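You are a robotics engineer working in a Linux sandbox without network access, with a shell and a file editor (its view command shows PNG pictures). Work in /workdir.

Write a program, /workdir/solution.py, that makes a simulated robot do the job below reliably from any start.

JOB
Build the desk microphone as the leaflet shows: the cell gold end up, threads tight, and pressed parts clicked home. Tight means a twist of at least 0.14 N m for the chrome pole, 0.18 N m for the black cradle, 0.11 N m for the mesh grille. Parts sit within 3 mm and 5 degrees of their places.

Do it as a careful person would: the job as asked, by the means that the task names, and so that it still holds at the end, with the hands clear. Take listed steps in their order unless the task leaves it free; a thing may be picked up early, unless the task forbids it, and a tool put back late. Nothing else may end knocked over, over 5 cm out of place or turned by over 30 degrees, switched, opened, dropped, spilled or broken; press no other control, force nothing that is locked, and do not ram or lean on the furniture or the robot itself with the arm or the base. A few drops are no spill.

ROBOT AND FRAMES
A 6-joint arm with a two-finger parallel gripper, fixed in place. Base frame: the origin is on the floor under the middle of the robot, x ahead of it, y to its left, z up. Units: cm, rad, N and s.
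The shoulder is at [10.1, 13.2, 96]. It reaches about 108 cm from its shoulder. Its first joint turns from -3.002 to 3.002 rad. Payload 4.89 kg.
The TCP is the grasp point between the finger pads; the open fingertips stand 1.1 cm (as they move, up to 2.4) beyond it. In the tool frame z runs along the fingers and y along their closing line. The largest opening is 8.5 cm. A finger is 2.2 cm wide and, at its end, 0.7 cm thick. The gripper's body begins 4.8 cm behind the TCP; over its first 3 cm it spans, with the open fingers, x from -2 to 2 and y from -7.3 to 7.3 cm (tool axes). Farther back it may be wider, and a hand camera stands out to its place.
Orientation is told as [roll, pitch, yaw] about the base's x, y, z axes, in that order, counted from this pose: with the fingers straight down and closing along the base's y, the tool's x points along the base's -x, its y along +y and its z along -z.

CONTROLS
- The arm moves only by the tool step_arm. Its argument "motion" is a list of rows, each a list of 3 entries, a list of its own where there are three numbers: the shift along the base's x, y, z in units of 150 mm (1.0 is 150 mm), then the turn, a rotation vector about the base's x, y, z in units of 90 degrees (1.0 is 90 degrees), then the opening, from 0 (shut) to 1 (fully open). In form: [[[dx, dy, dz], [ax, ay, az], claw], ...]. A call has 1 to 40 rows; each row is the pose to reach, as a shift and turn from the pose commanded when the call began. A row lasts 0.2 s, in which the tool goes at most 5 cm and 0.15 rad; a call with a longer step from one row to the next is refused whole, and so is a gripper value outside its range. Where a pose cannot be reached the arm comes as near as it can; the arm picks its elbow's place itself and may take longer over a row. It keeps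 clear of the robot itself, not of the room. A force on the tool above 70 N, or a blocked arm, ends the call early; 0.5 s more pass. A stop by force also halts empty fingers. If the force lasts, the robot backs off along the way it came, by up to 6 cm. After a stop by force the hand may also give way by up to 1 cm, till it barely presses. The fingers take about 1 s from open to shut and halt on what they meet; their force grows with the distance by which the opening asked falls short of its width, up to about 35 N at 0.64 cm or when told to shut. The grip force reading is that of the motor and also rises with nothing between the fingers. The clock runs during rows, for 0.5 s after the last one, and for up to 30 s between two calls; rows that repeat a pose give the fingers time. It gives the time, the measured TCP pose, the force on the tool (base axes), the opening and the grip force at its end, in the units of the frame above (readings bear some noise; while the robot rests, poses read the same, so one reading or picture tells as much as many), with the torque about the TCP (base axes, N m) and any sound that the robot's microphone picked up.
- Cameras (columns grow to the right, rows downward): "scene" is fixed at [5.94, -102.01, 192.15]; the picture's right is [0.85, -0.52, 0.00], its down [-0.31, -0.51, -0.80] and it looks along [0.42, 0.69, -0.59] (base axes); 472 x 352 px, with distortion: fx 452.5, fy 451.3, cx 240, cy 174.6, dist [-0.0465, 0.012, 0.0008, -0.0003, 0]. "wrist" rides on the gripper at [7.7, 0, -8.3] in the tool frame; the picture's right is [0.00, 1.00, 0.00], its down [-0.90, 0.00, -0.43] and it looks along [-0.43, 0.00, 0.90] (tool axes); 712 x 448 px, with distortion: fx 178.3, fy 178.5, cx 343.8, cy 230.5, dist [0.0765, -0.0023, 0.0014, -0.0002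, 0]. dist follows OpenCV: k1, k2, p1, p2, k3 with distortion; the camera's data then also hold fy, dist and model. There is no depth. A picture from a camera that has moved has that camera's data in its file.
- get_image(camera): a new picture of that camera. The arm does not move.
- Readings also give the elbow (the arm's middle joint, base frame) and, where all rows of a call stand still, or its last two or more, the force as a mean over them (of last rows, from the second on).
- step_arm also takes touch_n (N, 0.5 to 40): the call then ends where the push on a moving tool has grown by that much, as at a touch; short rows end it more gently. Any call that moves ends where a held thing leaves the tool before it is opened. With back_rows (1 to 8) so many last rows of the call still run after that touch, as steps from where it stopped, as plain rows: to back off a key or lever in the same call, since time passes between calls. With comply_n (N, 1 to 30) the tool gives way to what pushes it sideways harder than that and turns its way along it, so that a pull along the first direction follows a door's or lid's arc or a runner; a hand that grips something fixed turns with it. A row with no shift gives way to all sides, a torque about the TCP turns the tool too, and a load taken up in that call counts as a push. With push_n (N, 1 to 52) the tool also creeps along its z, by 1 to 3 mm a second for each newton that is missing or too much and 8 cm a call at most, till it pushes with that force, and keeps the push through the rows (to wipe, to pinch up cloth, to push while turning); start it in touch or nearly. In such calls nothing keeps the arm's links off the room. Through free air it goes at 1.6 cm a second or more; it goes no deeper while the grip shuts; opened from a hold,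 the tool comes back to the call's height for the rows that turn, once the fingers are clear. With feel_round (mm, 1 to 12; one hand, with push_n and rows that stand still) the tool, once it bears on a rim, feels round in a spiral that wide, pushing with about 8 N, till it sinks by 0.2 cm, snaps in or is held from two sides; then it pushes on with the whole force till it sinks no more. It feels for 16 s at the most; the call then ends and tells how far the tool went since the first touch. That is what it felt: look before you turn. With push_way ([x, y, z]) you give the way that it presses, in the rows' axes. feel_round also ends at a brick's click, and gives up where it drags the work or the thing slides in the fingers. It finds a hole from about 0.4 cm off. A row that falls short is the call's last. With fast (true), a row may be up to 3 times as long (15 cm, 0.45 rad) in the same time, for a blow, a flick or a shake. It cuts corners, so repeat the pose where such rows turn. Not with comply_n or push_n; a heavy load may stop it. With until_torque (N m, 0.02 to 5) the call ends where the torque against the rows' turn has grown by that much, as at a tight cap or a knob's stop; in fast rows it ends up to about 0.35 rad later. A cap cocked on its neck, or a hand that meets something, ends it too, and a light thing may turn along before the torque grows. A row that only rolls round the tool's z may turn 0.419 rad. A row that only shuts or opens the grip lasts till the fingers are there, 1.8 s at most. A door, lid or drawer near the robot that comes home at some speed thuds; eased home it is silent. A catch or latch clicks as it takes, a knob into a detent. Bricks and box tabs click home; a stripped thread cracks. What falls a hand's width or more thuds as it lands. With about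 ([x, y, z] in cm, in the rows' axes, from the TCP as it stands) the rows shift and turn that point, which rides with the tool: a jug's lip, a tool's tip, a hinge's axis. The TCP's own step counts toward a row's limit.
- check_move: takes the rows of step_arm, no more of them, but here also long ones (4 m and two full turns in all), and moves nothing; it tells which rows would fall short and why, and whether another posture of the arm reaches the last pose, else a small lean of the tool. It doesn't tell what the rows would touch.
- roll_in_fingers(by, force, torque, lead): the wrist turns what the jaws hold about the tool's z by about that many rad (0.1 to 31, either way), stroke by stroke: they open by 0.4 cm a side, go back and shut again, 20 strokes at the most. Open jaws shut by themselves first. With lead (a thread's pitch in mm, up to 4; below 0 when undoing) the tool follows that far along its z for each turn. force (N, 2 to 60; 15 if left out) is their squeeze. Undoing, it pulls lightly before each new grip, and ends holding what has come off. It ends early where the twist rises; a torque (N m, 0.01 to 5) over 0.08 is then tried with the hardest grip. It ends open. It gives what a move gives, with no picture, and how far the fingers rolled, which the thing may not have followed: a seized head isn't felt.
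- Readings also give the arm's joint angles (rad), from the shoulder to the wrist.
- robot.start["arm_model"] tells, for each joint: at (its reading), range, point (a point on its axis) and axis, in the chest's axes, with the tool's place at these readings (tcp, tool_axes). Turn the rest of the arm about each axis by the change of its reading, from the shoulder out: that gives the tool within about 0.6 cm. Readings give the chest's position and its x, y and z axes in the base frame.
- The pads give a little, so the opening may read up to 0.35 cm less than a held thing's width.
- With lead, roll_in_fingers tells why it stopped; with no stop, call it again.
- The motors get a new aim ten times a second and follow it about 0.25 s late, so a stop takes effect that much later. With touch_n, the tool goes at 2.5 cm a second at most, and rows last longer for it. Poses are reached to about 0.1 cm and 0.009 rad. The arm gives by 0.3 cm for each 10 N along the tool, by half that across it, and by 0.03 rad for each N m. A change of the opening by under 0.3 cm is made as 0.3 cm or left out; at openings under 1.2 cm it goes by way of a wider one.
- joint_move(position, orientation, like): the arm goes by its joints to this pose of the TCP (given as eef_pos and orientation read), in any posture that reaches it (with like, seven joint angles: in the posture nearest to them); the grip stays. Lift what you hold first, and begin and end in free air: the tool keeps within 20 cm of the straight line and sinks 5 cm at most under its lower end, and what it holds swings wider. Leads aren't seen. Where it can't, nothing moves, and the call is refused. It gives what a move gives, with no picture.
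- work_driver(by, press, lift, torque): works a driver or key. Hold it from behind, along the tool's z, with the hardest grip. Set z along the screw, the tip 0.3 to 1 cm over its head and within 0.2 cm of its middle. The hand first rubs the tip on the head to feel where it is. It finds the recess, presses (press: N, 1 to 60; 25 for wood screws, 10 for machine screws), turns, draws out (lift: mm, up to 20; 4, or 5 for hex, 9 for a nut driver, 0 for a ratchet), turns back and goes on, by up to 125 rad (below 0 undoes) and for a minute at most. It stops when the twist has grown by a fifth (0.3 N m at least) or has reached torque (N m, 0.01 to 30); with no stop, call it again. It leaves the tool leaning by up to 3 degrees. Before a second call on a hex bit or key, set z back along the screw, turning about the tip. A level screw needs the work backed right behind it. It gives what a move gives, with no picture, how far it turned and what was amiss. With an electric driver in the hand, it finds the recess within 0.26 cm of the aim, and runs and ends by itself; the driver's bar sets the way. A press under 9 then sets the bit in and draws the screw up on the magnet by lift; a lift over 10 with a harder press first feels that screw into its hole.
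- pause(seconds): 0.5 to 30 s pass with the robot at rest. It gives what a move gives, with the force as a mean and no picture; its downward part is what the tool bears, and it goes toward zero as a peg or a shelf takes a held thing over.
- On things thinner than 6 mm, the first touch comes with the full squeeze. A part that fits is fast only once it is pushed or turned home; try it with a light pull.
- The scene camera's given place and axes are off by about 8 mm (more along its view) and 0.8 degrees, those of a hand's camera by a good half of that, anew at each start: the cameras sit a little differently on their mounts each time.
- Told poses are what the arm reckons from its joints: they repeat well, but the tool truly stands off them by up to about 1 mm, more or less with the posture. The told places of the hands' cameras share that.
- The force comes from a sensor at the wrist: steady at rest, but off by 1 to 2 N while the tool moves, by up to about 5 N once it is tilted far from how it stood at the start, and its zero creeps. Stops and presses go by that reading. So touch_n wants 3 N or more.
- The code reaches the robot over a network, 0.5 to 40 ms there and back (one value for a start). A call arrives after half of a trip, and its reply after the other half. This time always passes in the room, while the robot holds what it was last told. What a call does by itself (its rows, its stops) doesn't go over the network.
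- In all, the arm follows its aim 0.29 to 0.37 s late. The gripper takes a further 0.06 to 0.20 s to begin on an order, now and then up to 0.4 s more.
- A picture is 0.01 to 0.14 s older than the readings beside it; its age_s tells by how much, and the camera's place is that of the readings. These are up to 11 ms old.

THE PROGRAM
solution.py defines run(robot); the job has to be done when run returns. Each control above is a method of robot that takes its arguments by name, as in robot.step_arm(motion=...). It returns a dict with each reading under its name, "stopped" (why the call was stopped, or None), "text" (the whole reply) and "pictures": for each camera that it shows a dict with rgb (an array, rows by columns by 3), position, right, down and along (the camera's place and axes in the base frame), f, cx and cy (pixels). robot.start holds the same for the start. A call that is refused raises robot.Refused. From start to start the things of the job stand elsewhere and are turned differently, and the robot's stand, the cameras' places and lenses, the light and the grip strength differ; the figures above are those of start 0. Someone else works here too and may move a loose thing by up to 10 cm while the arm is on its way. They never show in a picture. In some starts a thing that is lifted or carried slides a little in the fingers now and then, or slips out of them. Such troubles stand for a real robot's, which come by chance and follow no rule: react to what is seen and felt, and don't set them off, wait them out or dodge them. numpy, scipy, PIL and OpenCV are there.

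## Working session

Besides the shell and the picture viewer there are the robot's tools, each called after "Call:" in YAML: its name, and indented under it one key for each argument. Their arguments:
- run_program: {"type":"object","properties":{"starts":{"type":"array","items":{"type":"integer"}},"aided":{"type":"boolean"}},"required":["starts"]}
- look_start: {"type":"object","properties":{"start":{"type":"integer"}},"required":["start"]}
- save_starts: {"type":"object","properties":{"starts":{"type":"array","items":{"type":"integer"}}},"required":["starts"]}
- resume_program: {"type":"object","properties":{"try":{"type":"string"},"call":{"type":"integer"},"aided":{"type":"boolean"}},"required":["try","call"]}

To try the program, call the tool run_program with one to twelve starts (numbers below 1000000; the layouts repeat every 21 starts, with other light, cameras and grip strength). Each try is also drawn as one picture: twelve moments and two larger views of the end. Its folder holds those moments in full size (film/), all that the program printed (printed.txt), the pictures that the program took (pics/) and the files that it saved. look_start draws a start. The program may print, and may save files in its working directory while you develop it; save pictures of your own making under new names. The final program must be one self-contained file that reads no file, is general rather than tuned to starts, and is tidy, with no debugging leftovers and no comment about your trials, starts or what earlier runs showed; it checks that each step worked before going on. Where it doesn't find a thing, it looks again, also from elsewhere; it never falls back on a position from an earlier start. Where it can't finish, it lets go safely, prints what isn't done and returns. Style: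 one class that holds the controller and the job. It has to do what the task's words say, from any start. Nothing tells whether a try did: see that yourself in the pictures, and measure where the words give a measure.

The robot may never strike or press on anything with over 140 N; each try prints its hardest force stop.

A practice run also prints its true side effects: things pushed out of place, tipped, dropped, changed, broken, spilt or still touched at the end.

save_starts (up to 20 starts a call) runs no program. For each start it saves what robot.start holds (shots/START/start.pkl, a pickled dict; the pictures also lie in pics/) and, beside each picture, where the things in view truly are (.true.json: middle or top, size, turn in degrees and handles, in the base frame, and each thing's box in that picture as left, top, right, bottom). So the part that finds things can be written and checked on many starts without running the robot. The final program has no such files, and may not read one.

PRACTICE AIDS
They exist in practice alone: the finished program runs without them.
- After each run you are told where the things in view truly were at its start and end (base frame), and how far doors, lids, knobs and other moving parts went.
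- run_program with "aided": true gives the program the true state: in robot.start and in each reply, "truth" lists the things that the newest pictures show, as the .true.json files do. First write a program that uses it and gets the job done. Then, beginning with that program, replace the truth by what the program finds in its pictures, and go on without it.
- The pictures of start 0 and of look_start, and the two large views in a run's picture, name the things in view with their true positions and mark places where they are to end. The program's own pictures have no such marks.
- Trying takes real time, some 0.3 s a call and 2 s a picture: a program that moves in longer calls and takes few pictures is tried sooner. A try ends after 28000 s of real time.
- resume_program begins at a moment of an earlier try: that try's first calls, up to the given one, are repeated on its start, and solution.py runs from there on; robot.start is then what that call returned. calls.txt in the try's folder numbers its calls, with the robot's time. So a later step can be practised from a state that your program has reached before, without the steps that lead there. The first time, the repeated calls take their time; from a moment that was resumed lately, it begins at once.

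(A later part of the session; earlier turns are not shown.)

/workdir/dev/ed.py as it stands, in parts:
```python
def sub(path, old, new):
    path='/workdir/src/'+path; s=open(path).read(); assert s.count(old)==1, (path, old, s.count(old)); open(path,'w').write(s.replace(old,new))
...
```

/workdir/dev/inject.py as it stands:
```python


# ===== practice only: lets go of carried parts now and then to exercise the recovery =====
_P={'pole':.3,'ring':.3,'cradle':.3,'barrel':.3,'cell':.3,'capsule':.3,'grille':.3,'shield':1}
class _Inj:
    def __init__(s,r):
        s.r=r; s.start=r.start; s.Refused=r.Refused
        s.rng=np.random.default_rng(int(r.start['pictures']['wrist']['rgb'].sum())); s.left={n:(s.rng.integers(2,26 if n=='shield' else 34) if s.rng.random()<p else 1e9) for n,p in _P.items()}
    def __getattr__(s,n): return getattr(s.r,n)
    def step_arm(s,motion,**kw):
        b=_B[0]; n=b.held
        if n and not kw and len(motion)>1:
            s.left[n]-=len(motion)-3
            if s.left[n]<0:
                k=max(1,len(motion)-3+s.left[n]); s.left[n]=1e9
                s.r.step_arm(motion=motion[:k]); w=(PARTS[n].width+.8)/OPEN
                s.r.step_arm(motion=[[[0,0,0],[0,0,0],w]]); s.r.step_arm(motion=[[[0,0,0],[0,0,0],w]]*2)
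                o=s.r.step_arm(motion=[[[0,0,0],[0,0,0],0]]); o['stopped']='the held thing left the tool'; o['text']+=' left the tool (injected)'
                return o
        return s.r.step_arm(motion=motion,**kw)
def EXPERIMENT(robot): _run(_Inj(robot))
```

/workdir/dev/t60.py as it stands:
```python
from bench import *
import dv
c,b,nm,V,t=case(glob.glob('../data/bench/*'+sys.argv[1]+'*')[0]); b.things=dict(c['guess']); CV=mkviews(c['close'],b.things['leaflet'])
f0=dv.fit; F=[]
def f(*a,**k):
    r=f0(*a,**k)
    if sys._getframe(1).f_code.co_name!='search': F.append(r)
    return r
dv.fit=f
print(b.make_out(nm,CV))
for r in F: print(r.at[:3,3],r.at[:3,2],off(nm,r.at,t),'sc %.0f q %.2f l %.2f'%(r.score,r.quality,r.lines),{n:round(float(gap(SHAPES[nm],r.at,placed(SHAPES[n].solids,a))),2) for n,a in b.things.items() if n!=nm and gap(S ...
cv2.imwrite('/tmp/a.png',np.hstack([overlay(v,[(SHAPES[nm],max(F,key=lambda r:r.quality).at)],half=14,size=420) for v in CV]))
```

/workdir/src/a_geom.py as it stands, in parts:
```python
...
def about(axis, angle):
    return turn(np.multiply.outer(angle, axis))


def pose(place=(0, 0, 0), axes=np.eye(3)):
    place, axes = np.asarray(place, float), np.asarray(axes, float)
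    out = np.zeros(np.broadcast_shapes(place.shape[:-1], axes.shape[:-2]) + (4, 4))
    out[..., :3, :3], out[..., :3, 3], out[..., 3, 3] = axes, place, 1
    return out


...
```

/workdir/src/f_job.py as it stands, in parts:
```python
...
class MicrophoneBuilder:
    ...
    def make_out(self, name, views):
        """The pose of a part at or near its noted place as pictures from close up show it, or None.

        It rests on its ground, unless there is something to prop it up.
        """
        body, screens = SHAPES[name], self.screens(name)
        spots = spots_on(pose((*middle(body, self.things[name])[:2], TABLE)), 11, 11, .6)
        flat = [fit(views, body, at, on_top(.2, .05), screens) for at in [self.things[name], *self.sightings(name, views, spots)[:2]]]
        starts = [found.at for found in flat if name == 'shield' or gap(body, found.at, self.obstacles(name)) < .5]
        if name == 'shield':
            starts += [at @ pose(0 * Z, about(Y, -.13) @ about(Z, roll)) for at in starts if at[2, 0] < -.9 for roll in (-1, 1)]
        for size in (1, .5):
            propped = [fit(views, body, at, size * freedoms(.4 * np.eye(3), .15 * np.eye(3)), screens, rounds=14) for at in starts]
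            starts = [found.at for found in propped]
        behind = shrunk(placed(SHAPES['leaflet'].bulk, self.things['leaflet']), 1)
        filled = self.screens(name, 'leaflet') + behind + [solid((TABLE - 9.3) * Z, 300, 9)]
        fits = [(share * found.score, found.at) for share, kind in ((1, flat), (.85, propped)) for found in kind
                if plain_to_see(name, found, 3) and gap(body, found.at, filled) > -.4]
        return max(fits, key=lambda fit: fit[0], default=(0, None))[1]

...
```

```bash
cd /workdir/dev; export OMP_NUM_THREADS=1; python - <<'E'
from ed import *
sub('f_job.py',"""            starts += [at @ pose(0 * Z, about(Y, -.13) @ about(Z, roll)) for at in starts if at[2, 0] < -.9 for roll in (-1, 1)]
""","""            starts = [at @ pose(0 * Z, about(Z, roll)) for at in starts for roll in (0, -.7, .7)]
""")
E
(timeout 380 python bench.py 0 "shield" > /tmp/a.txt & timeout 380 python bench.py 1 "shield" > /tmp/b.txt; wait); cat /tmp/a.txt /tmp/b.txt | sort | grep close; (timeout 400 python sv1.py "range(0,21,4)" > /tmp/a.txt & timeout 400 python sv1.py "range(1,21,4)" > /tmp/b.txt; wait); cat /tmp/a.txt /tmp/b.txt
```

```text
031_start74_690_shield tilt 85 11mm/6 107mm/6 717mm/85 | close 2mm/1 11s
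032_start75_666_shield tilt 82 6mm/3 146mm/8 | close 3mm/1 11s
032_start79_654_shield tilt 87 11mm/3 120mm/3 115mm/3 | close 2mm/1 11s
032_start80_863_shield tilt 91 2mm/1 111mm/1 139mm/1 | close 3mm/1 11s
032_start83_718_shield tilt 89 99mm/1 143mm/1 21mm/10 | close 2mm/0 11s
034_start115_816_shield tilt 81 4mm/2 139mm/2 143mm/2 | close 11mm/2 11s
034_start116_750_shield tilt 93 37mm/3 138mm/3 95mm/3 | close 3mm/0 11s
034_start118_698_shield tilt 91 2mm/1 147mm/1 | close 3mm/1 12s
0  [] 66s
4  [] 67s
8  [] 70s
12  [] 69s
16  [] 70s
1  [] 65s
5  [] 67s
9  [] 69s
13  [] 69s
17  [] 72s
```

```bash
cd /workdir/dev; export OMP_NUM_THREADS=1; python t60.py 115_816 | cut -c1-140
```

```text
[[ 1.   -0.02  0.08 92.93]
 [ 0.09  0.19 -0.98 15.77]
 [-0.    0.98  0.19 80.51]
 [ 0.    0.    0.    1.  ]]
[93.56 15.98 80.79] [ 0.2  -0.98  0.  ] 19mm/9 sc 18953 q 5.25 l 0.35 {'leaflet': -0.48} 0.0
[92.93 15.77 80.51] [ 0.08 -0.98  0.19] 11mm/2 sc 55295 q 5.77 l 0.40 {'leaflet': 0.05} 0.1
[109.18 -14.39  80.51] [-0.78  0.59  0.19] 132mm/2 sc 28378 q 4.26 l 0.22 {'pen pot': 0.02} 0.1
[93.49 15.94 80.29] [ 0.18 -0.97  0.13] 10mm/1 sc 28670 q 6.21 l 0.44 {'leaflet': -0.5} -0.15
[93.57 15.99 80.19] [ 0.18 -0.97  0.14] 11mm/1 sc 19478 q 5.94 l 0.41 {'leaflet': -0.46} -0.23
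[93.49 15.88 80.22] [ 0.16 -0.97  0.16] 7mm/0 sc 40840 q 6.40 l 0.47 {'leaflet': -0.5} -0.25
[93.5  15.82 80.32] [ 0.12 -0.98  0.17] 4mm/1 sc 53752 q 6.30 l 0.45 {'leaflet': -0.29} -0.45
[93.27 15.63 80.4 ] [ 0.14 -0.98  0.17] 2mm/1 sc 54073 q 6.81 l 0.51 {'leaflet': -0.23} -0.07
[93.48 15.92 80.22] [ 0.17 -0.97  0.15] 9mm/0 sc 32115 q 6.07 l 0.42 {'leaflet': -0.44} -0.71
[109.36 -16.12  79.37] [-0.66  0.73  0.16] 141mm/0 sc 27844 q 4.25 l 0.19 {'leaflet': -0.48, 'pen pot': -0.14} -1.55
[109.95 -15.73  82.92] [-0.71  0.7  -0.01] 140mm/10 sc 24525 q 4.60 l 0.25 {'leaflet': -0.26} -1.3
[108.73 -16.77  80.14] [-0.68  0.71  0.16] 144mm/0 sc 21334 q 4.37 l 0.21 {'leaflet': 0.22, 'pen pot': -0.07} -0.72
[93.48 15.9  80.26] [ 0.18 -0.97  0.15] 9mm/1 sc 41297 q 6.12 l 0.43 {'leaflet': -0.46} -0.22
[93.37 15.82 80.29] [ 0.2  -0.97  0.14] 10mm/1 sc 27530 q 5.95 l 0.41 {'leaflet': -0.47} -0.42
[93.58 15.95 80.17] [ 0.17 -0.97  0.15] 9mm/0 sc 47445 q 6.31 l 0.44 {'leaflet': -0.48} -0.32
[93.41 15.73 80.32] [ 0.14 -0.98  0.16] 3mm/0 sc 53573 q 6.69 l 0.49 {'leaflet': -0.16} -0.39
[93.35 15.7  80.36] [ 0.13 -0.98  0.16] 3mm/0 sc 54582 q 6.71 l 0.51 {'leaflet': -0.01} -0.27
[93.41 15.88 80.31] [ 0.18 -0.97  0.14] 9mm/1 sc 35565 q 6.18 l 0.43 {'leaflet': -0.5} -1.0
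[109.38 -16.01  79.21] [-0.66  0.73  0.17] 140mm/1 sc 19636 q 4.15 l 0.18 {'leaflet': -0.49, 'pen pot': -0.14} -1.61
[109.89 -15.89  83.35] [-0.69  0.73 -0.04] 141mm/11 sc 25316 q 4.64 l 0.25 {'leaflet': -0.4} -1.31
[108.8  -16.04  78.81] [-0.68  0.69  0.24] 140mm/5 sc 28545 q 4.69 l 0.25 {'leaflet': -0.03, 'pen pot': -0.11} -1.43
```

```bash
cd /workdir/dev; export OMP_NUM_THREADS=1; python - <<'E'
from ed import *
sub('f_job.py',"""            starts = [at @ pose(0 * Z, about(Z, roll)) for at in starts for roll in (0, -.7, .7)]
""","""            flat, starts = [], [at @ pose(0 * Z, about(Z, roll)) for at in starts for roll in (0, -.7, .7)]
""")
sub('f_job.py',"        It rests on its ground, unless there is something to prop it up.\n","        It rests flat on its ground, unless there is something to prop it up. The shield may rest in any way.\n")
E
python t60.py 115_816 | head -3; cd ..; rm -rf runs/01* runs/02[0-5]*; ./mk.sh dev dev/inject.py
```

```text
[[ 0.88  0.45  0.13 93.35]
 [ 0.04  0.21 -0.98 15.7 ]
 [-0.47  0.87  0.16 80.36]
1678 solution.py
```

Call:
run_program:
  starts: [130,131,132,133,134,135,136,137,138]
  aided: true

```text
start 130: the program ran to its end; ended at 2249 s after 851 calls; force stops 0; side effects: pens pencil2 was pushed out of place; pens pencil5 was pushed out of place; picture: runs/036_start130/film.png
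truly, at the start (base frame, cm): round stand base middle [84.7, 16.6, 81.7], turned -87.0 degrees; red damping ring middle [76.6, 2.8, 80.4], turned -116.0 degrees; green cell middle [82.9, 0.1, 82.5], turned 140.0 degrees; chrome pole middle [90.9, 3.2, 81.1], turned 102.0 degrees; black cradle middle [88.6, 33.4, 82.1], turned -5.0 degrees; microphone barrel middle [79.8, 28.8, 84.3], turned -71.0 degrees; gold topped capsule middle [82.6, 35.0, 81.5], turned 90.0 degrees; mesh grille middle [80.3, 43.2, 82.1], turned 114.0 degrees; pop shield middle [78.8, -16.2, 92.1], turned -1.0 degrees
truly, at the end (base frame, cm): round stand base middle [84.7, 16.7, 81.7], turned -87.0 degrees; red damping ring middle [84.7, 16.7, 88.7], turned -122.0 degrees; chrome pole middle [84.7, 16.7, 86.2], turned 94.0 degrees; black cradle middle [84.7, 16.7, 91.2], turned -167.0 degrees; microphone barrel middle [84.7, 16.7, 95.2], turned -73.0 degrees; mesh grille middle [84.7, 16.7, 100.6], turned 56.0 degrees; pop shield middle [85.0, 11.2, 93.1], turned 92.0 degrees
truly, parts that move: top sideboard drawer slides from 0 (shut) to 308 (open) mm: 0 at the start, 0 to 0 on the way, 0 at the end; left sideboard door turns from 0 (shut) to 108 (open) degrees: 0 at the start, 0 to 0 on the way, 0 at the end
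pole: the pole has slipped
ring: the ring has slipped
shield: the shield has slipped
shield: the shield does not go in
The microphone is built.
pics 167 cpu 273 MB 364

start 131: the program ran to its end; ended at 2051 s after 747 calls; force stops 0; side effects: none; picture: runs/036_start131/film.png
truly, at the start (base frame, cm): round stand base middle [83.0, 17.4, 81.7], turned 11.0 degrees; red damping ring middle [88.3, 4.0, 80.4], turned -19.0 degrees; green cell middle [77.2, 5.1, 82.5], turned 178.0 degrees; chrome pole middle [74.6, -4.9, 81.1], turned 100.0 degrees; black cradle middle [78.9, 33.1, 82.1], turned -79.0 degrees; microphone barrel middle [86.1, 41.6, 81.9], turned 12.0 degrees; gold topped capsule middle [76.3, 40.7, 81.5], turned 143.0 degrees; mesh grille middle [88.2, 32.0, 82.1], turned 47.0 degrees; pop shield middle [81.6, -9.0, 92.1], turned 1.0 degrees; oak parts block middle [81.5, -3.8, 81.1], turned -89.0 degrees
truly, at the end (base frame, cm): round stand base middle [83.1, 17.4, 81.7], turned 11.0 degrees; red damping ring middle [83.1, 17.4, 88.7], turned -43.0 degrees; green cell middle [83.1, 17.4, 98.0], turned 176.0 degrees; chrome pole middle [83.1, 17.4, 86.2], turned 81.0 degrees; black cradle middle [83.1, 17.4, 91.2], turned 51.0 degrees; microphone barrel middle [83.1, 17.4, 95.2], turned -46.0 degrees; gold topped capsule middle [91.6, 16.5, 81.5], turned 30.0 degrees; mesh grille middle [88.2, 32.0, 82.1], turned 47.0 degrees; pop shield middle [81.6, -9.0, 92.1], turned 1.0 degrees
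truly, parts that move: top sideboard drawer slides from 0 (shut) to 308 (open) mm: 0 at the start, 0 to 0 on the way, 0 at the end; left sideboard door turns from 0 (shut) to 108 (open) degrees: 0 at the start, 0 to 0 on the way, 0 at the end
barrel: the barrel has slipped
capsule: the capsule has slipped
capsule: the capsule cannot be got at
capsule: the capsule cannot be got at
capsule: the capsule cannot be got at
capsule: the capsule cannot be got at
capsule: the fingers have not got hold of the capsule
capsule: the fingers have not got hold of the capsule
capsule: the capsule cannot be got at
Not done: capsule, grille, shield.
pics 179 cpu 365 MB 367

start 132: the program ran to its end; ended at 1908 s after 689 calls; force stops 0; side effects: none; picture: runs/036_start132/film.png
truly, at the start (base frame, cm): round stand base middle [79.7, 20.7, 81.7], turned -95.0 degrees; red damping ring middle [88.0, -4.0, 80.4], turned -90.0 degrees; green cell middle [84.4, -12.4, 82.5], turned -136.0 degrees; chrome pole middle [73.1, 9.4, 81.1], turned 11.0 degrees; black cradle middle [85.6, 44.1, 82.1], turned 2.0 degrees; microphone barrel middle [77.5, 50.7, 81.9], turned 93.0 degrees; gold topped capsule middle [78.8, 42.6, 81.5], turned -80.0 degrees; mesh grille middle [82.3, 34.6, 82.1], turned 173.0 degrees; pop shield middle [78.7, -9.7, 92.1], turned 3.0 degrees
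truly, at the end (base frame, cm): round stand base middle [79.8, 20.5, 81.7], turned -93.0 degrees; red damping ring middle [79.7, 20.5, 88.7], turned -71.0 degrees; chrome pole middle [79.8, 20.5, 86.2], turned 11.0 degrees; black cradle middle [79.8, 20.5, 91.2], turned 166.0 degrees; microphone barrel middle [79.8, 20.5, 95.2], turned 178.0 degrees; mesh grille middle [79.8, 20.5, 100.6], turned 22.0 degrees; pop shield middle [79.4, 15.0, 93.1], turned 86.0 degrees; oak parts block middle [78.4, -4.5, 81.1], turned -87.0 degrees
truly, parts that move: top sideboard drawer slides from 0 (shut) to 308 (open) mm: 0 at the start, 0 to 0 on the way, 0 at the end; left sideboard door turns from 0 (shut) to 108 (open) degrees: 0 at the start, 0 to 0 on the way, 0 at the end
The microphone is built.
pics 108 cpu 195 MB 403

start 133: the program ran to its end; ended at 2008 s after 768 calls; force stops 0; side effects: none; picture: runs/036_start133/film.png
truly, at the start (base frame, cm): round stand base middle [88.0, 11.9, 81.7], turned -82.0 degrees; red damping ring middle [94.9, -24.3, 80.4], turned -153.0 degrees; green cell middle [91.3, -14.2, 82.5], turned 22.0 degrees; chrome pole middle [99.0, -11.3, 81.1], turned 28.0 degrees; black cradle middle [82.7, 25.0, 82.1], turned -175.0 degrees; microphone barrel middle [93.0, 37.1, 81.9], turned -167.0 degrees; gold topped capsule middle [83.8, 38.2, 81.5], turned 96.0 degrees; mesh grille middle [91.2, 28.6, 82.6], turned -86.0 degrees; pop shield middle [84.8, -15.6, 92.1], turned -7.0 degrees
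truly, at the end (base frame, cm): round stand base middle [88.1, 11.8, 81.7], turned -82.0 degrees; red damping ring middle [88.1, 11.7, 88.7], turned -152.0 degrees; chrome pole middle [88.1, 11.8, 86.2], turned -31.0 degrees; black cradle middle [88.1, 11.8, 91.2], turned -49.0 degrees; microphone barrel middle [88.1, 11.8, 95.2], turned 168.0 degrees; mesh grille middle [88.1, 11.8, 100.6], turned 56.0 degrees; pop shield middle [88.9, 6.4, 93.1], turned 100.0 degrees
truly, parts that move: top sideboard drawer slides from 0 (shut) to 308 (open) mm: 0 at the start, 0 to 0 on the way, 0 at the end; left sideboard door turns from 0 (shut) to 108 (open) degrees: 0 at the start, 0 to 0 on the way, 0 at the end
shield: the shield has slipped
The microphone is built.
pics 135 cpu 226 MB 364

start 134: the program ran to its end; ended at 1942 s after 707 calls; force stops 0; side effects: mk cell on the floor; picture: runs/036_start134/film.png
truly, at the start (base frame, cm): round stand base middle [79.6, 3.2, 81.7], turned -96.0 degrees; red damping ring middle [71.9, -12.5, 80.4], turned 172.0 degrees; green cell middle [87.2, -7.5, 82.5], turned 66.0 degrees; chrome pole middle [79.7, -10.5, 81.1], turned -162.0 degrees; black cradle middle [74.7, 23.3, 82.1], turned -37.0 degrees; microphone barrel middle [85.2, 29.2, 81.9], turned 106.0 degrees; gold topped capsule middle [85.4, 15.0, 81.5], turned -151.0 degrees; mesh grille middle [75.0, 35.5, 82.1], turned 148.0 degrees; pop shield middle [78.9, -28.1, 92.1], turned -5.0 degrees
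truly, at the end (base frame, cm): round stand base middle [79.6, 3.0, 81.7], turned -99.0 degrees; red damping ring middle [79.7, 3.0, 88.7], turned 166.0 degrees; green cell middle [67.0, 6.2, 0.7], turned 118.0 degrees; chrome pole middle [79.6, 3.0, 86.2], turned -110.0 degrees; black cradle middle [79.6, 3.0, 91.2], turned 78.0 degrees; microphone barrel middle [79.6, 3.0, 95.2], turned 156.0 degrees; gold topped capsule middle [85.4, 15.0, 81.5], turned -151.0 degrees; mesh grille middle [75.0, 35.5, 82.1], turned 148.0 degrees; pop shield middle [78.9, -28.1, 92.1], turned -5.0 degrees
truly, parts that move: top sideboard drawer slides from 0 (shut) to 308 (open) mm: 0 at the start, 0 to 0 on the way, 0 at the end; left sideboard door turns from 0 (shut) to 108 (open) degrees: 0 at the start, 0 to 0 on the way, 0 at the end; right sideboard door turns from 0 (shut) to 108 (open) degrees: 0 at the start, 0 to 0 on the way, 0 at the end
pole: the pole has slipped
cell: the cell has slipped
cell: the cell is not on the base
cell: the cell is not where it was
cell: the cell is not where it was
cell: the cell is not where it was
cell: the cell is not where it was
cell: the cell is not where it was
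cell: the cell is not where it was
Not done: cell, capsule, grille, shield.
pics 175 cpu 348 MB 365

start 135: the program ran to its end; ended at 2046 s after 767 calls; force stops 0; side effects: none; picture: runs/036_start135/film.png
truly, at the start (base frame, cm): round stand base middle [84.4, 10.0, 81.7], turned -99.0 degrees; red damping ring middle [92.1, -11.8, 80.4], turned 162.0 degrees; green cell middle [79.5, -18.9, 82.5], turned -125.0 degrees; chrome pole middle [78.9, -10.0, 81.1], turned -86.0 degrees; black cradle middle [81.9, 48.6, 82.1], turned -177.0 degrees; microphone barrel middle [86.0, 40.9, 81.9], turned -167.0 degrees; gold topped capsule middle [85.9, 22.6, 81.5], turned 178.0 degrees; mesh grille middle [87.0, 32.4, 82.1], turned -147.0 degrees; pop shield middle [84.8, -13.1, 92.1], turned -4.0 degrees
truly, at the end (base frame, cm): round stand base middle [84.4, 9.9, 81.7], turned -99.0 degrees; red damping ring middle [84.5, 9.9, 88.7], turned 178.0 degrees; chrome pole middle [84.4, 9.9, 86.2], turned 53.0 degrees; black cradle middle [84.4, 9.9, 91.2], turned -112.0 degrees; microphone barrel middle [84.4, 9.9, 95.2], turned 147.0 degrees; mesh grille middle [84.4, 9.9, 100.6], turned -105.0 degrees; pop shield middle [83.5, 4.5, 93.1], turned -102.0 degrees
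truly, parts that move: top sideboard drawer slides from 0 (shut) to 308 (open) mm: 0 at the start, 0 to 0 on the way, 0 at the end; left sideboard door turns from 0 (shut) to 108 (open) degrees: 0 at the start, 0 to 0 on the way, 0 at the end
shield: the shield has slipped
The microphone is built.
pics 128 cpu 206 MB 407

start 136: the program ran to its end; ended at 2251 s after 819 calls; force stops 0; side effects: none; picture: runs/036_start136/film.png
truly, at the start (base frame, cm): round stand base middle [81.7, 15.3, 81.7], turned 67.0 degrees; red damping ring middle [94.5, -7.3, 80.4], turned -178.0 degrees; green cell middle [102.1, -19.1, 82.5], turned -146.0 degrees; chrome pole middle [75.4, -8.3, 81.1], turned -136.0 degrees; black cradle middle [76.2, -0.9, 82.1], turned 70.0 degrees; microphone barrel middle [80.1, 40.9, 81.9], turned -103.0 degrees; gold topped capsule middle [86.4, 38.8, 81.5], turned 11.0 degrees; mesh grille middle [88.0, 29.3, 82.1], turned 65.0 degrees; pop shield middle [83.0, -17.3, 92.1], turned -2.0 degrees
truly, at the end (base frame, cm): round stand base middle [81.7, 15.3, 81.7], turned 67.0 degrees; red damping ring middle [81.8, 15.3, 88.7], turned -178.0 degrees; chrome pole middle [81.7, 15.3, 86.2], turned -48.0 degrees; black cradle middle [81.7, 15.3, 91.2], turned -131.0 degrees; microphone barrel middle [81.7, 15.3, 95.2], turned -91.0 degrees; mesh grille middle [81.7, 15.3, 100.6], turned 35.0 degrees; pop shield middle [83.9, 20.4, 93.1], turned 67.0 degrees
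truly, parts that move: top sideboard drawer slides from 0 (shut) to 308 (open) mm: 0 at the start, 0 to 0 on the way, 0 at the end; left sideboard door turns from 0 (shut) to 108 (open) degrees: 0 at the start, 0 to 0 on the way, 0 at the end
ring: the ring has slipped
grille: the grille has slipped
shield: the shield has slipped
The microphone is built.
pics 153 cpu 310 MB 364

start 137: the program ran to its end; ended at 1902 s after 699 calls; force stops 0; side effects: none; picture: runs/036_start137/film.png
truly, at the start (base frame, cm): round stand base middle [78.2, 10.6, 81.7], turned 14.0 degrees; red damping ring middle [85.2, -9.9, 80.4], turned -109.0 degrees; green cell middle [78.9, -2.2, 82.5], turned -27.0 degrees; chrome pole middle [71.5, -9.9, 81.1], turned -50.0 degrees; black cradle middle [74.6, 24.3, 82.1], turned -74.0 degrees; microphone barrel middle [69.8, 41.5, 81.9], turned -31.0 degrees; gold topped capsule middle [73.3, 32.2, 81.5], turned -21.0 degrees; mesh grille middle [82.5, 32.7, 82.1], turned 97.0 degrees; pop shield middle [77.9, -17.7, 92.1], turned -1.0 degrees; oak parts block middle [78.0, -12.5, 81.1], turned -91.0 degrees
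truly, at the end (base frame, cm): round stand base middle [78.2, 10.5, 81.7], turned 13.0 degrees; red damping ring middle [78.2, 10.4, 88.7], turned -76.0 degrees; green cell middle [78.9, -2.2, 82.5], turned -27.0 degrees; chrome pole middle [78.2, 10.5, 86.2], turned -73.0 degrees; black cradle middle [78.2, 10.5, 91.2], turned -79.0 degrees; microphone barrel middle [85.0, 55.4, 81.9], turned -156.0 degrees; gold topped capsule middle [73.3, 32.2, 81.5], turned -21.0 degrees; mesh grille middle [82.5, 32.7, 82.1], turned 97.0 degrees; pop shield middle [77.9, -17.7, 92.1], turned -1.0 degrees
truly, parts that move: top sideboard drawer slides from 0 (shut) to 308 (open) mm: 0 at the start, 0 to 0 on the way, 0 at the end; left sideboard door turns from 0 (shut) to 108 (open) degrees: 0 at the start, 0 to 0 on the way, 0 at the end
cradle: the cradle has slipped
cradle: the cradle is not on the base
barrel: the barrel has slipped
barrel: the barrel cannot be got at
barrel: the barrel cannot be got at
barrel: the barrel cannot be got at
barrel: the barrel cannot be got at
barrel: the barrel cannot be got at
barrel: the barrel cannot be got at
barrel: the barrel cannot be got at
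Not done: barrel, cell, capsule, grille, shield.
pics 183 cpu 380 MB 365

start 138: the program ran to its end; ended at 2319 s after 885 calls; force stops 0; side effects: none; picture: runs/036_start138/film.png
truly, at the start (base frame, cm): round stand base middle [78.8, 9.8, 81.7], turned -77.0 degrees; red damping ring middle [72.7, 31.0, 80.4], turned -56.0 degrees; green cell middle [75.2, -7.4, 82.5], turned 120.0 degrees; chrome pole middle [85.3, -7.8, 81.1], turned 79.0 degrees; black cradle middle [73.2, 44.1, 82.1], turned -47.0 degrees; microphone barrel middle [81.2, 35.3, 81.9], turned -154.0 degrees; gold topped capsule middle [70.5, 22.4, 81.5], turned -177.0 degrees; mesh grille middle [80.4, 25.7, 82.1], turned 91.0 degrees; pop shield middle [74.0, -23.0, 92.1], turned 0.0 degrees
truly, at the end (base frame, cm): round stand base middle [79.0, 9.8, 81.7], turned -77.0 degrees; red damping ring middle [78.9, 9.7, 88.7], turned 65.0 degrees; chrome pole middle [79.0, 9.8, 86.2], turned 90.0 degrees; black cradle middle [79.0, 9.8, 91.2], turned 64.0 degrees; microphone barrel middle [79.0, 9.8, 95.2], turned 151.0 degrees; mesh grille middle [79.0, 9.8, 100.6], turned 29.0 degrees; pop shield middle [80.2, 4.4, 93.1], turned 103.0 degrees; oak parts block middle [74.0, -17.8, 81.1], turned -90.0 degrees
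truly, parts that move: top sideboard drawer slides from 0 (shut) to 308 (open) mm: 0 at the start, 0 to 0 on the way, 0 at the end; left sideboard door turns from 0 (shut) to 108 (open) degrees: 0 at the start, 0 to 0 on the way, 0 at the end
pole: the pole has slipped
ring: the ring has slipped
grille: the grille has slipped
shield: the shield has slipped
The microphone is built.
pics 166 cpu 275 MB 364
```

```bash
cd /workdir; ls; wc -l src/*; cat mk.sh; ls runs 2>/dev/null | tail -5; ls -d */ | head -50
```

```text
data
dev
mk.sh
pics
runs
shots
solution.py
src
start0
tab.py
  160 src/a_geom.py
   83 src/b_arm.py
   85 src/b_shapes.py
  109 src/c_cam.py
  214 src/d_fit.py
  247 src/e_plan.py
  710 src/f_job.py
 1608 total
#!/bin/bash
# mk.sh [dev [experiment.py]] : builds solution.py
cd /workdir; cat src/[a-z]_*.py > solution.py
if [ "$1" = dev ]; then [ -n "$2" ] && cat "$2" >> solution.py; cat dev/wrap.py >> solution.py; fi
python -c "import ast;ast.parse(open('/workdir/solution.py').read())" && wc -l solution.py
036_start134
036_start135
036_start136
036_start137
036_start138
data/
dev/
pics/
runs/
shots/
src/
start0/
```

```bash
cd /workdir; cat src/a_geom.py src/b_arm.py src/b_shapes.py
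```

```text
"""Builds the desk microphone. Lengths are in cm, angles in rad, forces in N, twists in N m.

A pose is a 4 x 4 matrix in the base frame. A part's own frame has its origin in the middle of the
part's foot and z along its axis, pointing up in the finished microphone.
"""
from functools import lru_cache
from itertools import compress, product
from types import SimpleNamespace

import cv2
import numpy as np
from scipy.optimize import least_squares
from scipy.spatial.transform import Rotation

X, Y, Z = np.eye(3)
TABLE = 80.0
DEGREE = np.pi / 180


# ---------------------------------------------------------------- poses

def turn(vector):
    """Rotation matrices of rotation vectors."""
    vector = np.asarray(vector, float)
    return Rotation.from_rotvec(vector.reshape(-1, 3)).as_matrix().reshape(vector.shape + (3,))


def about(axis, angle):
    return turn(np.multiply.outer(angle, axis))


def pose(place=(0, 0, 0), axes=np.eye(3)):
    place, axes = np.asarray(place, float), np.asarray(axes, float)
    out = np.zeros(np.broadcast_shapes(place.shape[:-1], axes.shape[:-2]) + (4, 4))
    out[..., :3, :3], out[..., :3, 3], out[..., 3, 3] = axes, place, 1
    return out


def spins(count):
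    return pose(0 * Z, about(Z, np.arange(count) * 2 * np.pi / count))


def shifted(poses, by):
    return pose(poses[..., :3, 3] + by, poses[..., :3, :3])


def carry(poses, points):
    """Points of a body's frame, for each of its poses."""
    return points @ np.swapaxes(poses[..., :3, :3], -1, -2) + poses[..., None, :3, 3]


def length(vectors):
    return np.sqrt(np.einsum('...i,...i->...', vectors, vectors))


def unit(vectors):
    return vectors / np.maximum(length(vectors), 1e-9)[..., None]


def heading(vector):
    return np.arctan2(vector[..., 1], vector[..., 0])


def wrapped(angle, period=2 * np.pi):
    return (angle + period / 2) % period - period / 2


def hand_axes(yaw, pitch=0.0):
    """Tool axes with the fingers down, pitched away from the camera's side and then yawed."""
    return about(Z, yaw) @ about(Y, -np.asarray(pitch)) @ np.diag([-1.0, 1.0, -1.0])


# ---------------------------------------------------------------- shapes

def lathe(profile, sides=24, stretch=(1, 1), at=np.eye(4), step=0.4):
    """Samples of the faces and creases of a turned shape, or with four sides of a box.

    The profile lists (radius, height, finish of the band up to the next entry) from the middle of
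    the foot round to the middle of the top.
    """
    angle = (np.arange(sides + 1) + 0.5) * 2 * np.pi / sides
    rim = np.stack([np.cos(angle) * stretch[0], np.sin(angle) * stretch[1], 0 * angle], 1)
    rim *= np.sqrt(2) if sides == 4 else 1
    rings = carry(at, np.array([rim * max(r, 1e-3) + Z * z for r, z, _ in profile]))
    normals = unit(np.cross(rings[1:, 1:] - rings[:-1, :-1], rings[1:, :-1] - rings[:-1, 1:]))
    faces, creases = [], []

    def spread(size):
        count = int(np.ceil(size / step))
        return (np.arange(count)[:, None] + 0.5) / count

    def crease(a, b, normal, other, sharp):
        along = spread(length(b - a))
        creases.extend([*point, *unit(b - a), *normal, *other, length(b - a) / len(along), sharp]
                       for point in a + along * (b - a))

    for i, j in product(range(len(profile) - 1), range(sides)):
        a, b, c, d = rings[i, j], rings[i, j + 1], rings[i + 1, j], rings[i + 1, j + 1]
        normal, finish = normals[i, j], profile[i][2]
        rows = spread(length(c + d - a - b) / 2)
        for left, right in zip(a + rows * (c - a), b + rows * (d - b)):
            along = spread(length(right - left))
            area = length(np.cross(right - left, c - a)) / len(rows) / len(along)
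            if finish != 'any':
                faces.extend([*point, *normal, area, FINISHES.index(finish)] for point in left + along * (right - left))
        crease(a, c, normal, normals[i, j - 1], normal @ normals[i, j - 1] < .5)
        if i:
            crease(a, b, normal, normals[i - 1, j], finish != profile[i - 1][2] and (finish != 'any' or length(normal - normals[i - 1, j]) > .1))
    return np.array(faces), np.array(creases)


def solid(middle, radius, half_height, half_width=None):
    """A cylinder along z, or with a half width a box, as a coarse stand-in for clearances."""
    return (middle if np.ndim(middle) == 2 else pose(middle)), radius, half_width, half_height


def distance(solids, points):
    """Signed distance of points from the nearest of the solids."""
    nearest = np.full(points.shape[:-1], 99.0)
    for at, radius, half_width, half_height in solids:
        local = np.abs((points - at[:3, 3]) @ at[:3, :3])
        if half_width is None:
            gaps = np.hypot(local[..., 0], local[..., 1]) - radius, local[..., 2] - half_height
        else:
            gaps = local[..., 0] - radius, local[..., 1] - half_width, local[..., 2] - half_height
        outside = np.sqrt(sum(np.maximum(side, 0) ** 2 for side in gaps))
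        nearest = np.minimum(nearest, outside + np.minimum(np.maximum.reduce(gaps), 0))
    return nearest


def edge_points(one):
    """Points round the foot and the top of a solid."""
    at, radius, half_width, half_height = one
    rim = about(Z, np.arange(32) * np.pi / 16) @ X
    rim = rim * radius if half_width is None else rim / abs(rim).max(1, keepdims=True) * [radius, half_width, 0]
    return carry(at, np.concatenate([rim + height * Z for height in np.linspace(-half_height, half_height, 5)]))


def placed(solids, at):
    return [(at @ own, *sizes) for own, *sizes in solids]


def shrunk(solids, by):
    return [(at, radius - by, half_width and half_width - by, half_height - by) for at, radius, half_width, half_height in solids]


def gap(body, poses, solids):
    """How far a body is from the nearest of the solids at each of its poses."""
    return distance(solids, carry(poses, body.creases[::len(body.creases) // 150, :3])).min(-1)


def column(radius, low, high, x=0.0):
    return solid((x, 0, (low + high) / 2), radius, (high - low) / 2)


def shape(pieces, solids, radius, height, fringe=()):
    """A thing's model. Its fringe, such as leaves, hides little but has to be kept clear of."""
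    faces, creases = (np.concatenate(part) for part in zip(*pieces))
    return SimpleNamespace(faces=faces, creases=creases, solids=solids, bulk=solids + list(fringe), radius=radius, height=height,
                           heart=np.average(faces[:, 2], weights=faces[:, 6]), finishes=np.unique(faces[:, 7]).astype(int))


# ---------------------------------------------------------------- the arm

SHOULDER = np.array([6.0, 0.0, 96.0])
UPPER_ARM, FOREARM, OFFSET, WRIST, HAND = 42.5, 39.2, 13.4, 10.0, 24.2
# Within these joint angles the hand keeps clear of the forearm.
JOINTS_LOW = np.array([-2.9, -1.55, 0.12, 0.45, 0.25, -2.92])
JOINTS_HIGH = np.array([2.9, 1.85, 2.75, 4.1, 2.5, 2.92])
ARM_RADII = np.r_[5.9, 5.2, [4.6] * 5, 6.6, 6.5, [4.6] * 3, 5.6, [4.6] * 3, 5.6, [4.6] * 4]
PAD_HALF_WIDTH, PAD_LENGTH = 1.1, 3.75


def arm_plane(first_joint):
    out = np.stack([np.cos(first_joint), np.sin(first_joint), 0 * first_joint], -1)
    return out, np.cross(Z, out)


def joints_for(tools):
    """The six joint angles that give tool poses, in the arm's usual posture."""
    fingers = tools[..., :3, 2]
    wrist = tools[..., :3, 3] - HAND * fingers - SHOULDER
    first = heading(wrist) - np.arcsin(np.minimum(OFFSET / np.maximum(length(wrist[..., :2]), 1e-6), 1))
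    out, left = arm_plane(first)
    link = unit(np.cross(fingers, left))
    end = wrist - WRIST * link
    ahead, above = np.sum(end * out, -1), end[..., 2]
    elbow = np.arccos(np.clip((ahead ** 2 + above ** 2 - UPPER_ARM ** 2 - FOREARM ** 2) / (2 * UPPER_ARM * FOREARM), -1, 1))
    lift = np.arctan2(ahead, above) - np.arctan2(FOREARM * np.sin(elbow), UPPER_ARM + FOREARM * np.cos(elbow))
    bend = lift + elbow - np.arctan2(np.sum(link * out, -1), link[..., 2]) + np.pi / 2
    swing = np.arccos(np.clip(np.sum(fingers * left, -1), -1, 1))
    roll = np.arctan2(np.sum(tools[..., :3, 1] * link, -1), -np.sum(tools[..., :3, 0] * link, -1))
    return np.stack([first, lift, elbow, bend, swing, roll], -1)


def leeway(joints):
    """How far the joints are from the nearest end of their ranges."""
    return np.minimum(joints - JOINTS_LOW, JOINTS_HIGH - joints).min(-1)


def first_in_reach(tools):
    """The first of the tool poses that the arm reaches with ease, or else the last."""
    return next((tool for tool in tools if leeway(joints_for(tool)) > .04), tools[-1])


def arm_at(joints):
    """The tool poses at joint angles, and the middles of balls that cover the forearm and wrist."""
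    out, left = arm_plane(joints[..., 0])
    lift, elbow, bend, swing, roll = (joints[..., k, None] for k in range(1, 6))
    upper, fore, link = (np.sin(a) * out + np.cos(a) * Z for a in (lift, lift + elbow, lift + elbow - bend + np.pi / 2))
    fingers = np.cos(swing) * left + np.sin(swing) * np.cross(left, link)
    across = np.cross(fingers, link)
    end = SHOULDER + UPPER_ARM * upper + FOREARM * fore
    wrist = end + OFFSET * left + WRIST * link
    axes = np.stack([-np.sin(roll) * across - np.cos(roll) * link, np.sin(roll) * link - np.cos(roll) * across, fingers], -1)
    balls = ([end + .7 * left - k * fore for k in (3, 6, 9, 12, 16, 20, 24)] + [end + k * left for k in (-2, 1.2, 4, 7, 10)]
             + [wrist - k * link for k in (12, 9, 6, 3)] + [wrist + k * fingers for k in (-2, 1, 4, 7, 10)])
    return pose(wrist + HAND * fingers, axes), np.stack(balls, -2)


def fingertip(opening):
    """How far the fingertips stand beyond the TCP."""
    return np.sqrt(5.75 ** 2 - (opening / 2 - .55) ** 2) - 3.3


def hand_balls(opening):
    """Balls (x, y, z, radius) in the tool frame that cover the gripper and what is mounted on it."""
    tip, pad = fingertip(opening), opening / 2
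    finger = [(x, pad + .35, tip - z, .38) for x in (-.75, 0, .75) for z in (.35, 1.1, 1.9, 2.7, 3.4)]
    knuckle, crank = np.array([0, pad + 2.57, tip - 5.1]), np.array([0, 5.7 + opening / 14, -6.35 - .28 * opening])
    finger += [(x, pad + y, tip - z, r) for x in (-.55, .55) for y, z, r in ((.8, 3.4, .75), (1.6, 4.3, .9))]
    finger += [(*(knuckle + k * (crank - knuckle) + x * X), .85) for k in (0, .33, .66, 1) for x in (-.45, .45)]
    finger += [(x, 1.32 + k * (pad - .55), -7.75 + k * (tip + 3.3), .8) for k in (.25, .5, .75, 1) for x in (-1.25, 1.25)]
    finger += [(0, 4.3, -9, 1.6), (0, 1.6, -8, 2.3), (-4.2, 1.5, -10.3, 2.4)]
    return np.array(finger + [(x, -y, z, r) for x, y, z, r in finger]
                    + [(0, 0, -10, 3.9), (0, 0, -12, 3.9), (5.5, 0, -10.7, 1.4), (8.4, 0, -9.5, 3.0)])


def jaw_space(opening):
    """Points in the tool frame that fill the space which the fingers sweep as they shut."""
    points = np.mgrid[-1.1:1.2:2.2, -1:1.1:.25, 0:7].reshape(3, -1).T
    side = points[:, 1] * (opening / 2 + .7)
    return np.c_[points[:, 0], side, fingertip(2 * np.maximum(abs(side) - .7, 0)) - points[:, 2]]


# ---------------------------------------------------------------- the things

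# Mean and spread of each finish's brightness, warmth and greenness, in logs relative to the wooden top.
LOOKS = {
    'wood': (-0.02, -0.02, 0.00, 0.14, 0.05, 0.015),
    'black': (-0.83, -0.38, -0.03, 0.21, 0.11, 0.020),
    'chrome': (0.19, -0.36, -0.03, 0.15, 0.06, 0.014),
    'mesh': (-0.08, -0.39, -0.02, 0.14, 0.08, 0.014),
    'satin': (0.07, -0.26, 0.00, 0.12, 0.05, 0.015),
    'white': (0.32, -0.45, -0.02, 0.27, 0.09, 0.016),
    'red': (-0.47, 0.57, -0.25, 0.14, 0.13, 0.059),
    'green': (-0.66, -0.10, 0.32, 0.28, 0.18, 0.132),
    'gold': (-0.22, 0.56, 0.23, 0.15, 0.18, 0.067),
    'blue': (-0.22, -0.76, -0.11, 0.14, 0.20, 0.026),
    'dark': (-1.81, -0.16, -0.01, 0.41, 0.12, 0.037),
    'grey': (-0.56, -0.40, -0.04, 0.20, 0.11, 0.016),
    'oak': (-0.27, 0.17, 0.03, 0.18, 0.08, 0.020),
    'paper': (0.45, -0.45, -0.02, 0.24, 0.04, 0.013),
    'leaf': (-0.98, -0.20, 0.40, 0.43, 0.12, 0.207),
    'maroon': (-0.37, 0.29, -0.32, 0.16, 0.15, 0.075),
    'mirror': (-0.17, -0.14, 0.00, 0.19, 0.11, 0.020),
    'thread': (-0.10, -0.33, -0.02, 0.20, 0.10, 0.015),
    'any': (-0.30, -0.30, 0.00, 0.70, 0.60, 0.300),
}
FINISHES = list(LOOKS)
METALS = [FINISHES.index(name) for name in ('chrome', 'satin')]


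def turned(profile, solids):
    return shape([lathe(profile)], solids, max(band[0] for band in profile), profile[-1][1])


def bare_top(x, y, half_depth, half_width):
    faces, creases = lathe([(1, 0, 'wood'), (0, 0, 'wood')], 4, (half_depth, half_width), pose((x, y, 0)), 1.5)
    return faces, creases[:0]


SOCKET = np.array([5.45, 0.0, 0.0])
DISC = pose((0, 0, 18.7), about(Y, np.pi / 2))
SHEET = pose((-9.65, 0, 0), about(Y, 0.468))
SHAPES = {
    'base': shape([lathe([(0, 0, 'black'), (7, 0, 'black'), (7, .6, 'black'), (2.2, 1.5, 'black'), (1.4, 2.2, 'black'),
                          (.5, 2.2, 'thread'), (.5, 3.4, 'chrome'), (0, 3.4, 'chrome')], 48)],
                  [column(7, 0, .65), column(5.5, 0, .9), column(4, 0, 1.2), column(2.2, 0, 2.2), column(.5, 0, 3.4),
                   solid(SOCKET + 1.5 * Z, .88, 1.5, .88)], radius=7, height=3.4),
    'socket': shape([lathe([(.88, .9, 'black'), (.88, 3, 'black'), (.4, 3, 'dark'), (0, 3, 'dark')], 4, at=pose(SOCKET), step=.15)],
                    [], radius=7, height=3),
    'pole': turned([(0, 0, 'dark'), (.5, 0, 'chrome'), (1.1, 0, 'chrome'), (1.1, 6, 'chrome'), (.5, 6, 'thread'), (.5, 7.9, 'chrome'),
                    (0, 7.9, 'chrome')], [column(1.1, 0, 6), column(.5, 6, 7.9)]),
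    'ring': turned([(0, 0, 'any'), (.55, 0, 'red'), (1.6, 0, 'red'), (1.6, .9, 'red'), (.55, .9, 'any'), (0, .9, 'any')],
                   [column(1.6, 0, .9)]),
    'cradle': turned([(0, 0, 'black'), (1.2, 0, 'black'), (1.2, 1.4, 'black'), (2.4, 1.4, 'black'), (2.4, 2.05, 'grey'),
                      (2.4, 2.25, 'black'), (2.4, 3.3, 'grey'), (2.4, 3.5, 'black'), (2.4, 4.05, 'black'),
                      (2.28, 4.2, 'black'), (2.03, 4.2, 'dark'), (0, 4.2, 'dark')],
                     [column(1.2, 0, 1.4), column(2.4, 1.4, 4.2)]),
    'barrel': turned([(0, 0, 'satin'), (1.65, 0, 'satin'), (1.9, .25, 'satin'), (1.9, 5.7, 'blue'), (1.9, 6.3, 'satin'),
                      (1.9, 6.9, 'satin'), (1.6, 6.9, 'satin'), (1.6, 7.7, 'satin'), (1.05, 7.7, 'satin'),
                      (1.05, 8.6, 'satin'), (.75, 8.6, 'dark'), (0, 8.6, 'dark')],
                     [column(1.9, 0, 6.9), column(1.6, 6.9, 7.7), column(1.05, 7.7, 8.6)]),
    'cell': turned([(0, 0, 'any'), (.7, 0, 'green'), (.7, 3.4, 'gold'), (.7, 4.85, 'gold'), (0, 5, 'gold')],
                   [column(.7, 0, 5)]),
    'capsule': turned([(0, 0, 'grey'), (1.08, 0, 'white'), (1.4, 0, 'white'), (1.4, 1.9, 'gold'), (1.4, 2.8, 'gold'),
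                       (1.25, 2.95, 'gold'), (0, 3, 'gold')], [column(1.4, 0, 3)]),
    'grille': turned([(0, 0, 'dark'), (1.65, 0, 'satin'), (2.1, 0, 'satin'), (2.1, 1, 'mesh'), (2.15, 2, 'mesh'), (2.15, 4.2, 'mesh'),
                      (1.9, 4.75, 'mesh'), (1.2, 5.15, 'mesh'), (0, 5.3, 'mesh')], [column(2.15, 0, 4.6), column(1.5, 4.6, 5.3)]),
    'shield': shape([lathe([(0, 0, 'chrome'), (.35, 0, 'chrome'), (.35, 1.4, 'chrome')], 4, step=.2),
                     lathe([(.35, 1.4, 'black'), (.8, 1.4, 'black'), (.8, 4.4, 'black'), (.28, 4.9, 'black'), (.28, 14.7, 'black')]),
                     lathe([(0, -.38, 'black'), (4, -.38, 'black'), (4, .38, 'black'), (0, .38, 'black')], 48, at=DISC)],
                    [column(.5, 0, 1.4), column(.8, 1.4, 4.5), column(.3, 4.5, 14.7), solid(DISC, 4, .4)],
                    radius=.8, height=22.7),
    'block': shape([lathe([(1, 0, 'oak'), (1, 2.2, 'oak'), (0, 2.2, 'oak')], 4, (7.5, 2.2))],
                   [solid(1.1 * Z, 7.5, 1.1, 2.2)], radius=7.8, height=2.2),
    'leaflet': shape([lathe([(1, 0, 'paper'), (1, 7, 'any'), (1, 29.7, 'any'), (0, 29.7, 'any')], 4, (.05, 21), SHEET, 1.5),
                      bare_top(-12.65, 0, 3, 21), bare_top(-6, 25, 7, 4), bare_top(-6, -25, 7, 4)],
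                     [solid(SHEET @ pose((.5, 0, 14.85)), .5, 14.85, 21)], radius=21, height=26.5,
                     fringe=[solid(SHEET @ pose((10, 0, 9.85)), 10, 20, 21)]),
    'books': shape([lathe([(1, 2.2, 'maroon'), (0, 2.2, 'maroon')], 4, (10, 13), step=1.5)], [solid(1.1 * Z, 10, 1.1, 13)],
                   radius=13, height=2.2, fringe=[solid(1.2 * Z, 12.8, 1.2, 15.8)]),
    'pen pot': shape([lathe([(0, 0, 'any'), (4, 0, 'black'), (4, .3, 'black'), (0, .3, 'black')], step=.7)], [column(4, 0, .3)],
                     radius=4, height=.3, fringe=[column(4.2, 0, 10), column(4.8, 10, 17.7)]),
    'fern': shape([lathe([(4.3, 0, 'white'), (5.6, 4, 'white'), (5.8, 8, 'leaf'), (0, 16, 'leaf')], step=1)],
                  [column(4.3, 0, 8)], radius=6, height=16, fringe=[column(6.5, 0, 9), column(13, 8, 24)]),
}
```

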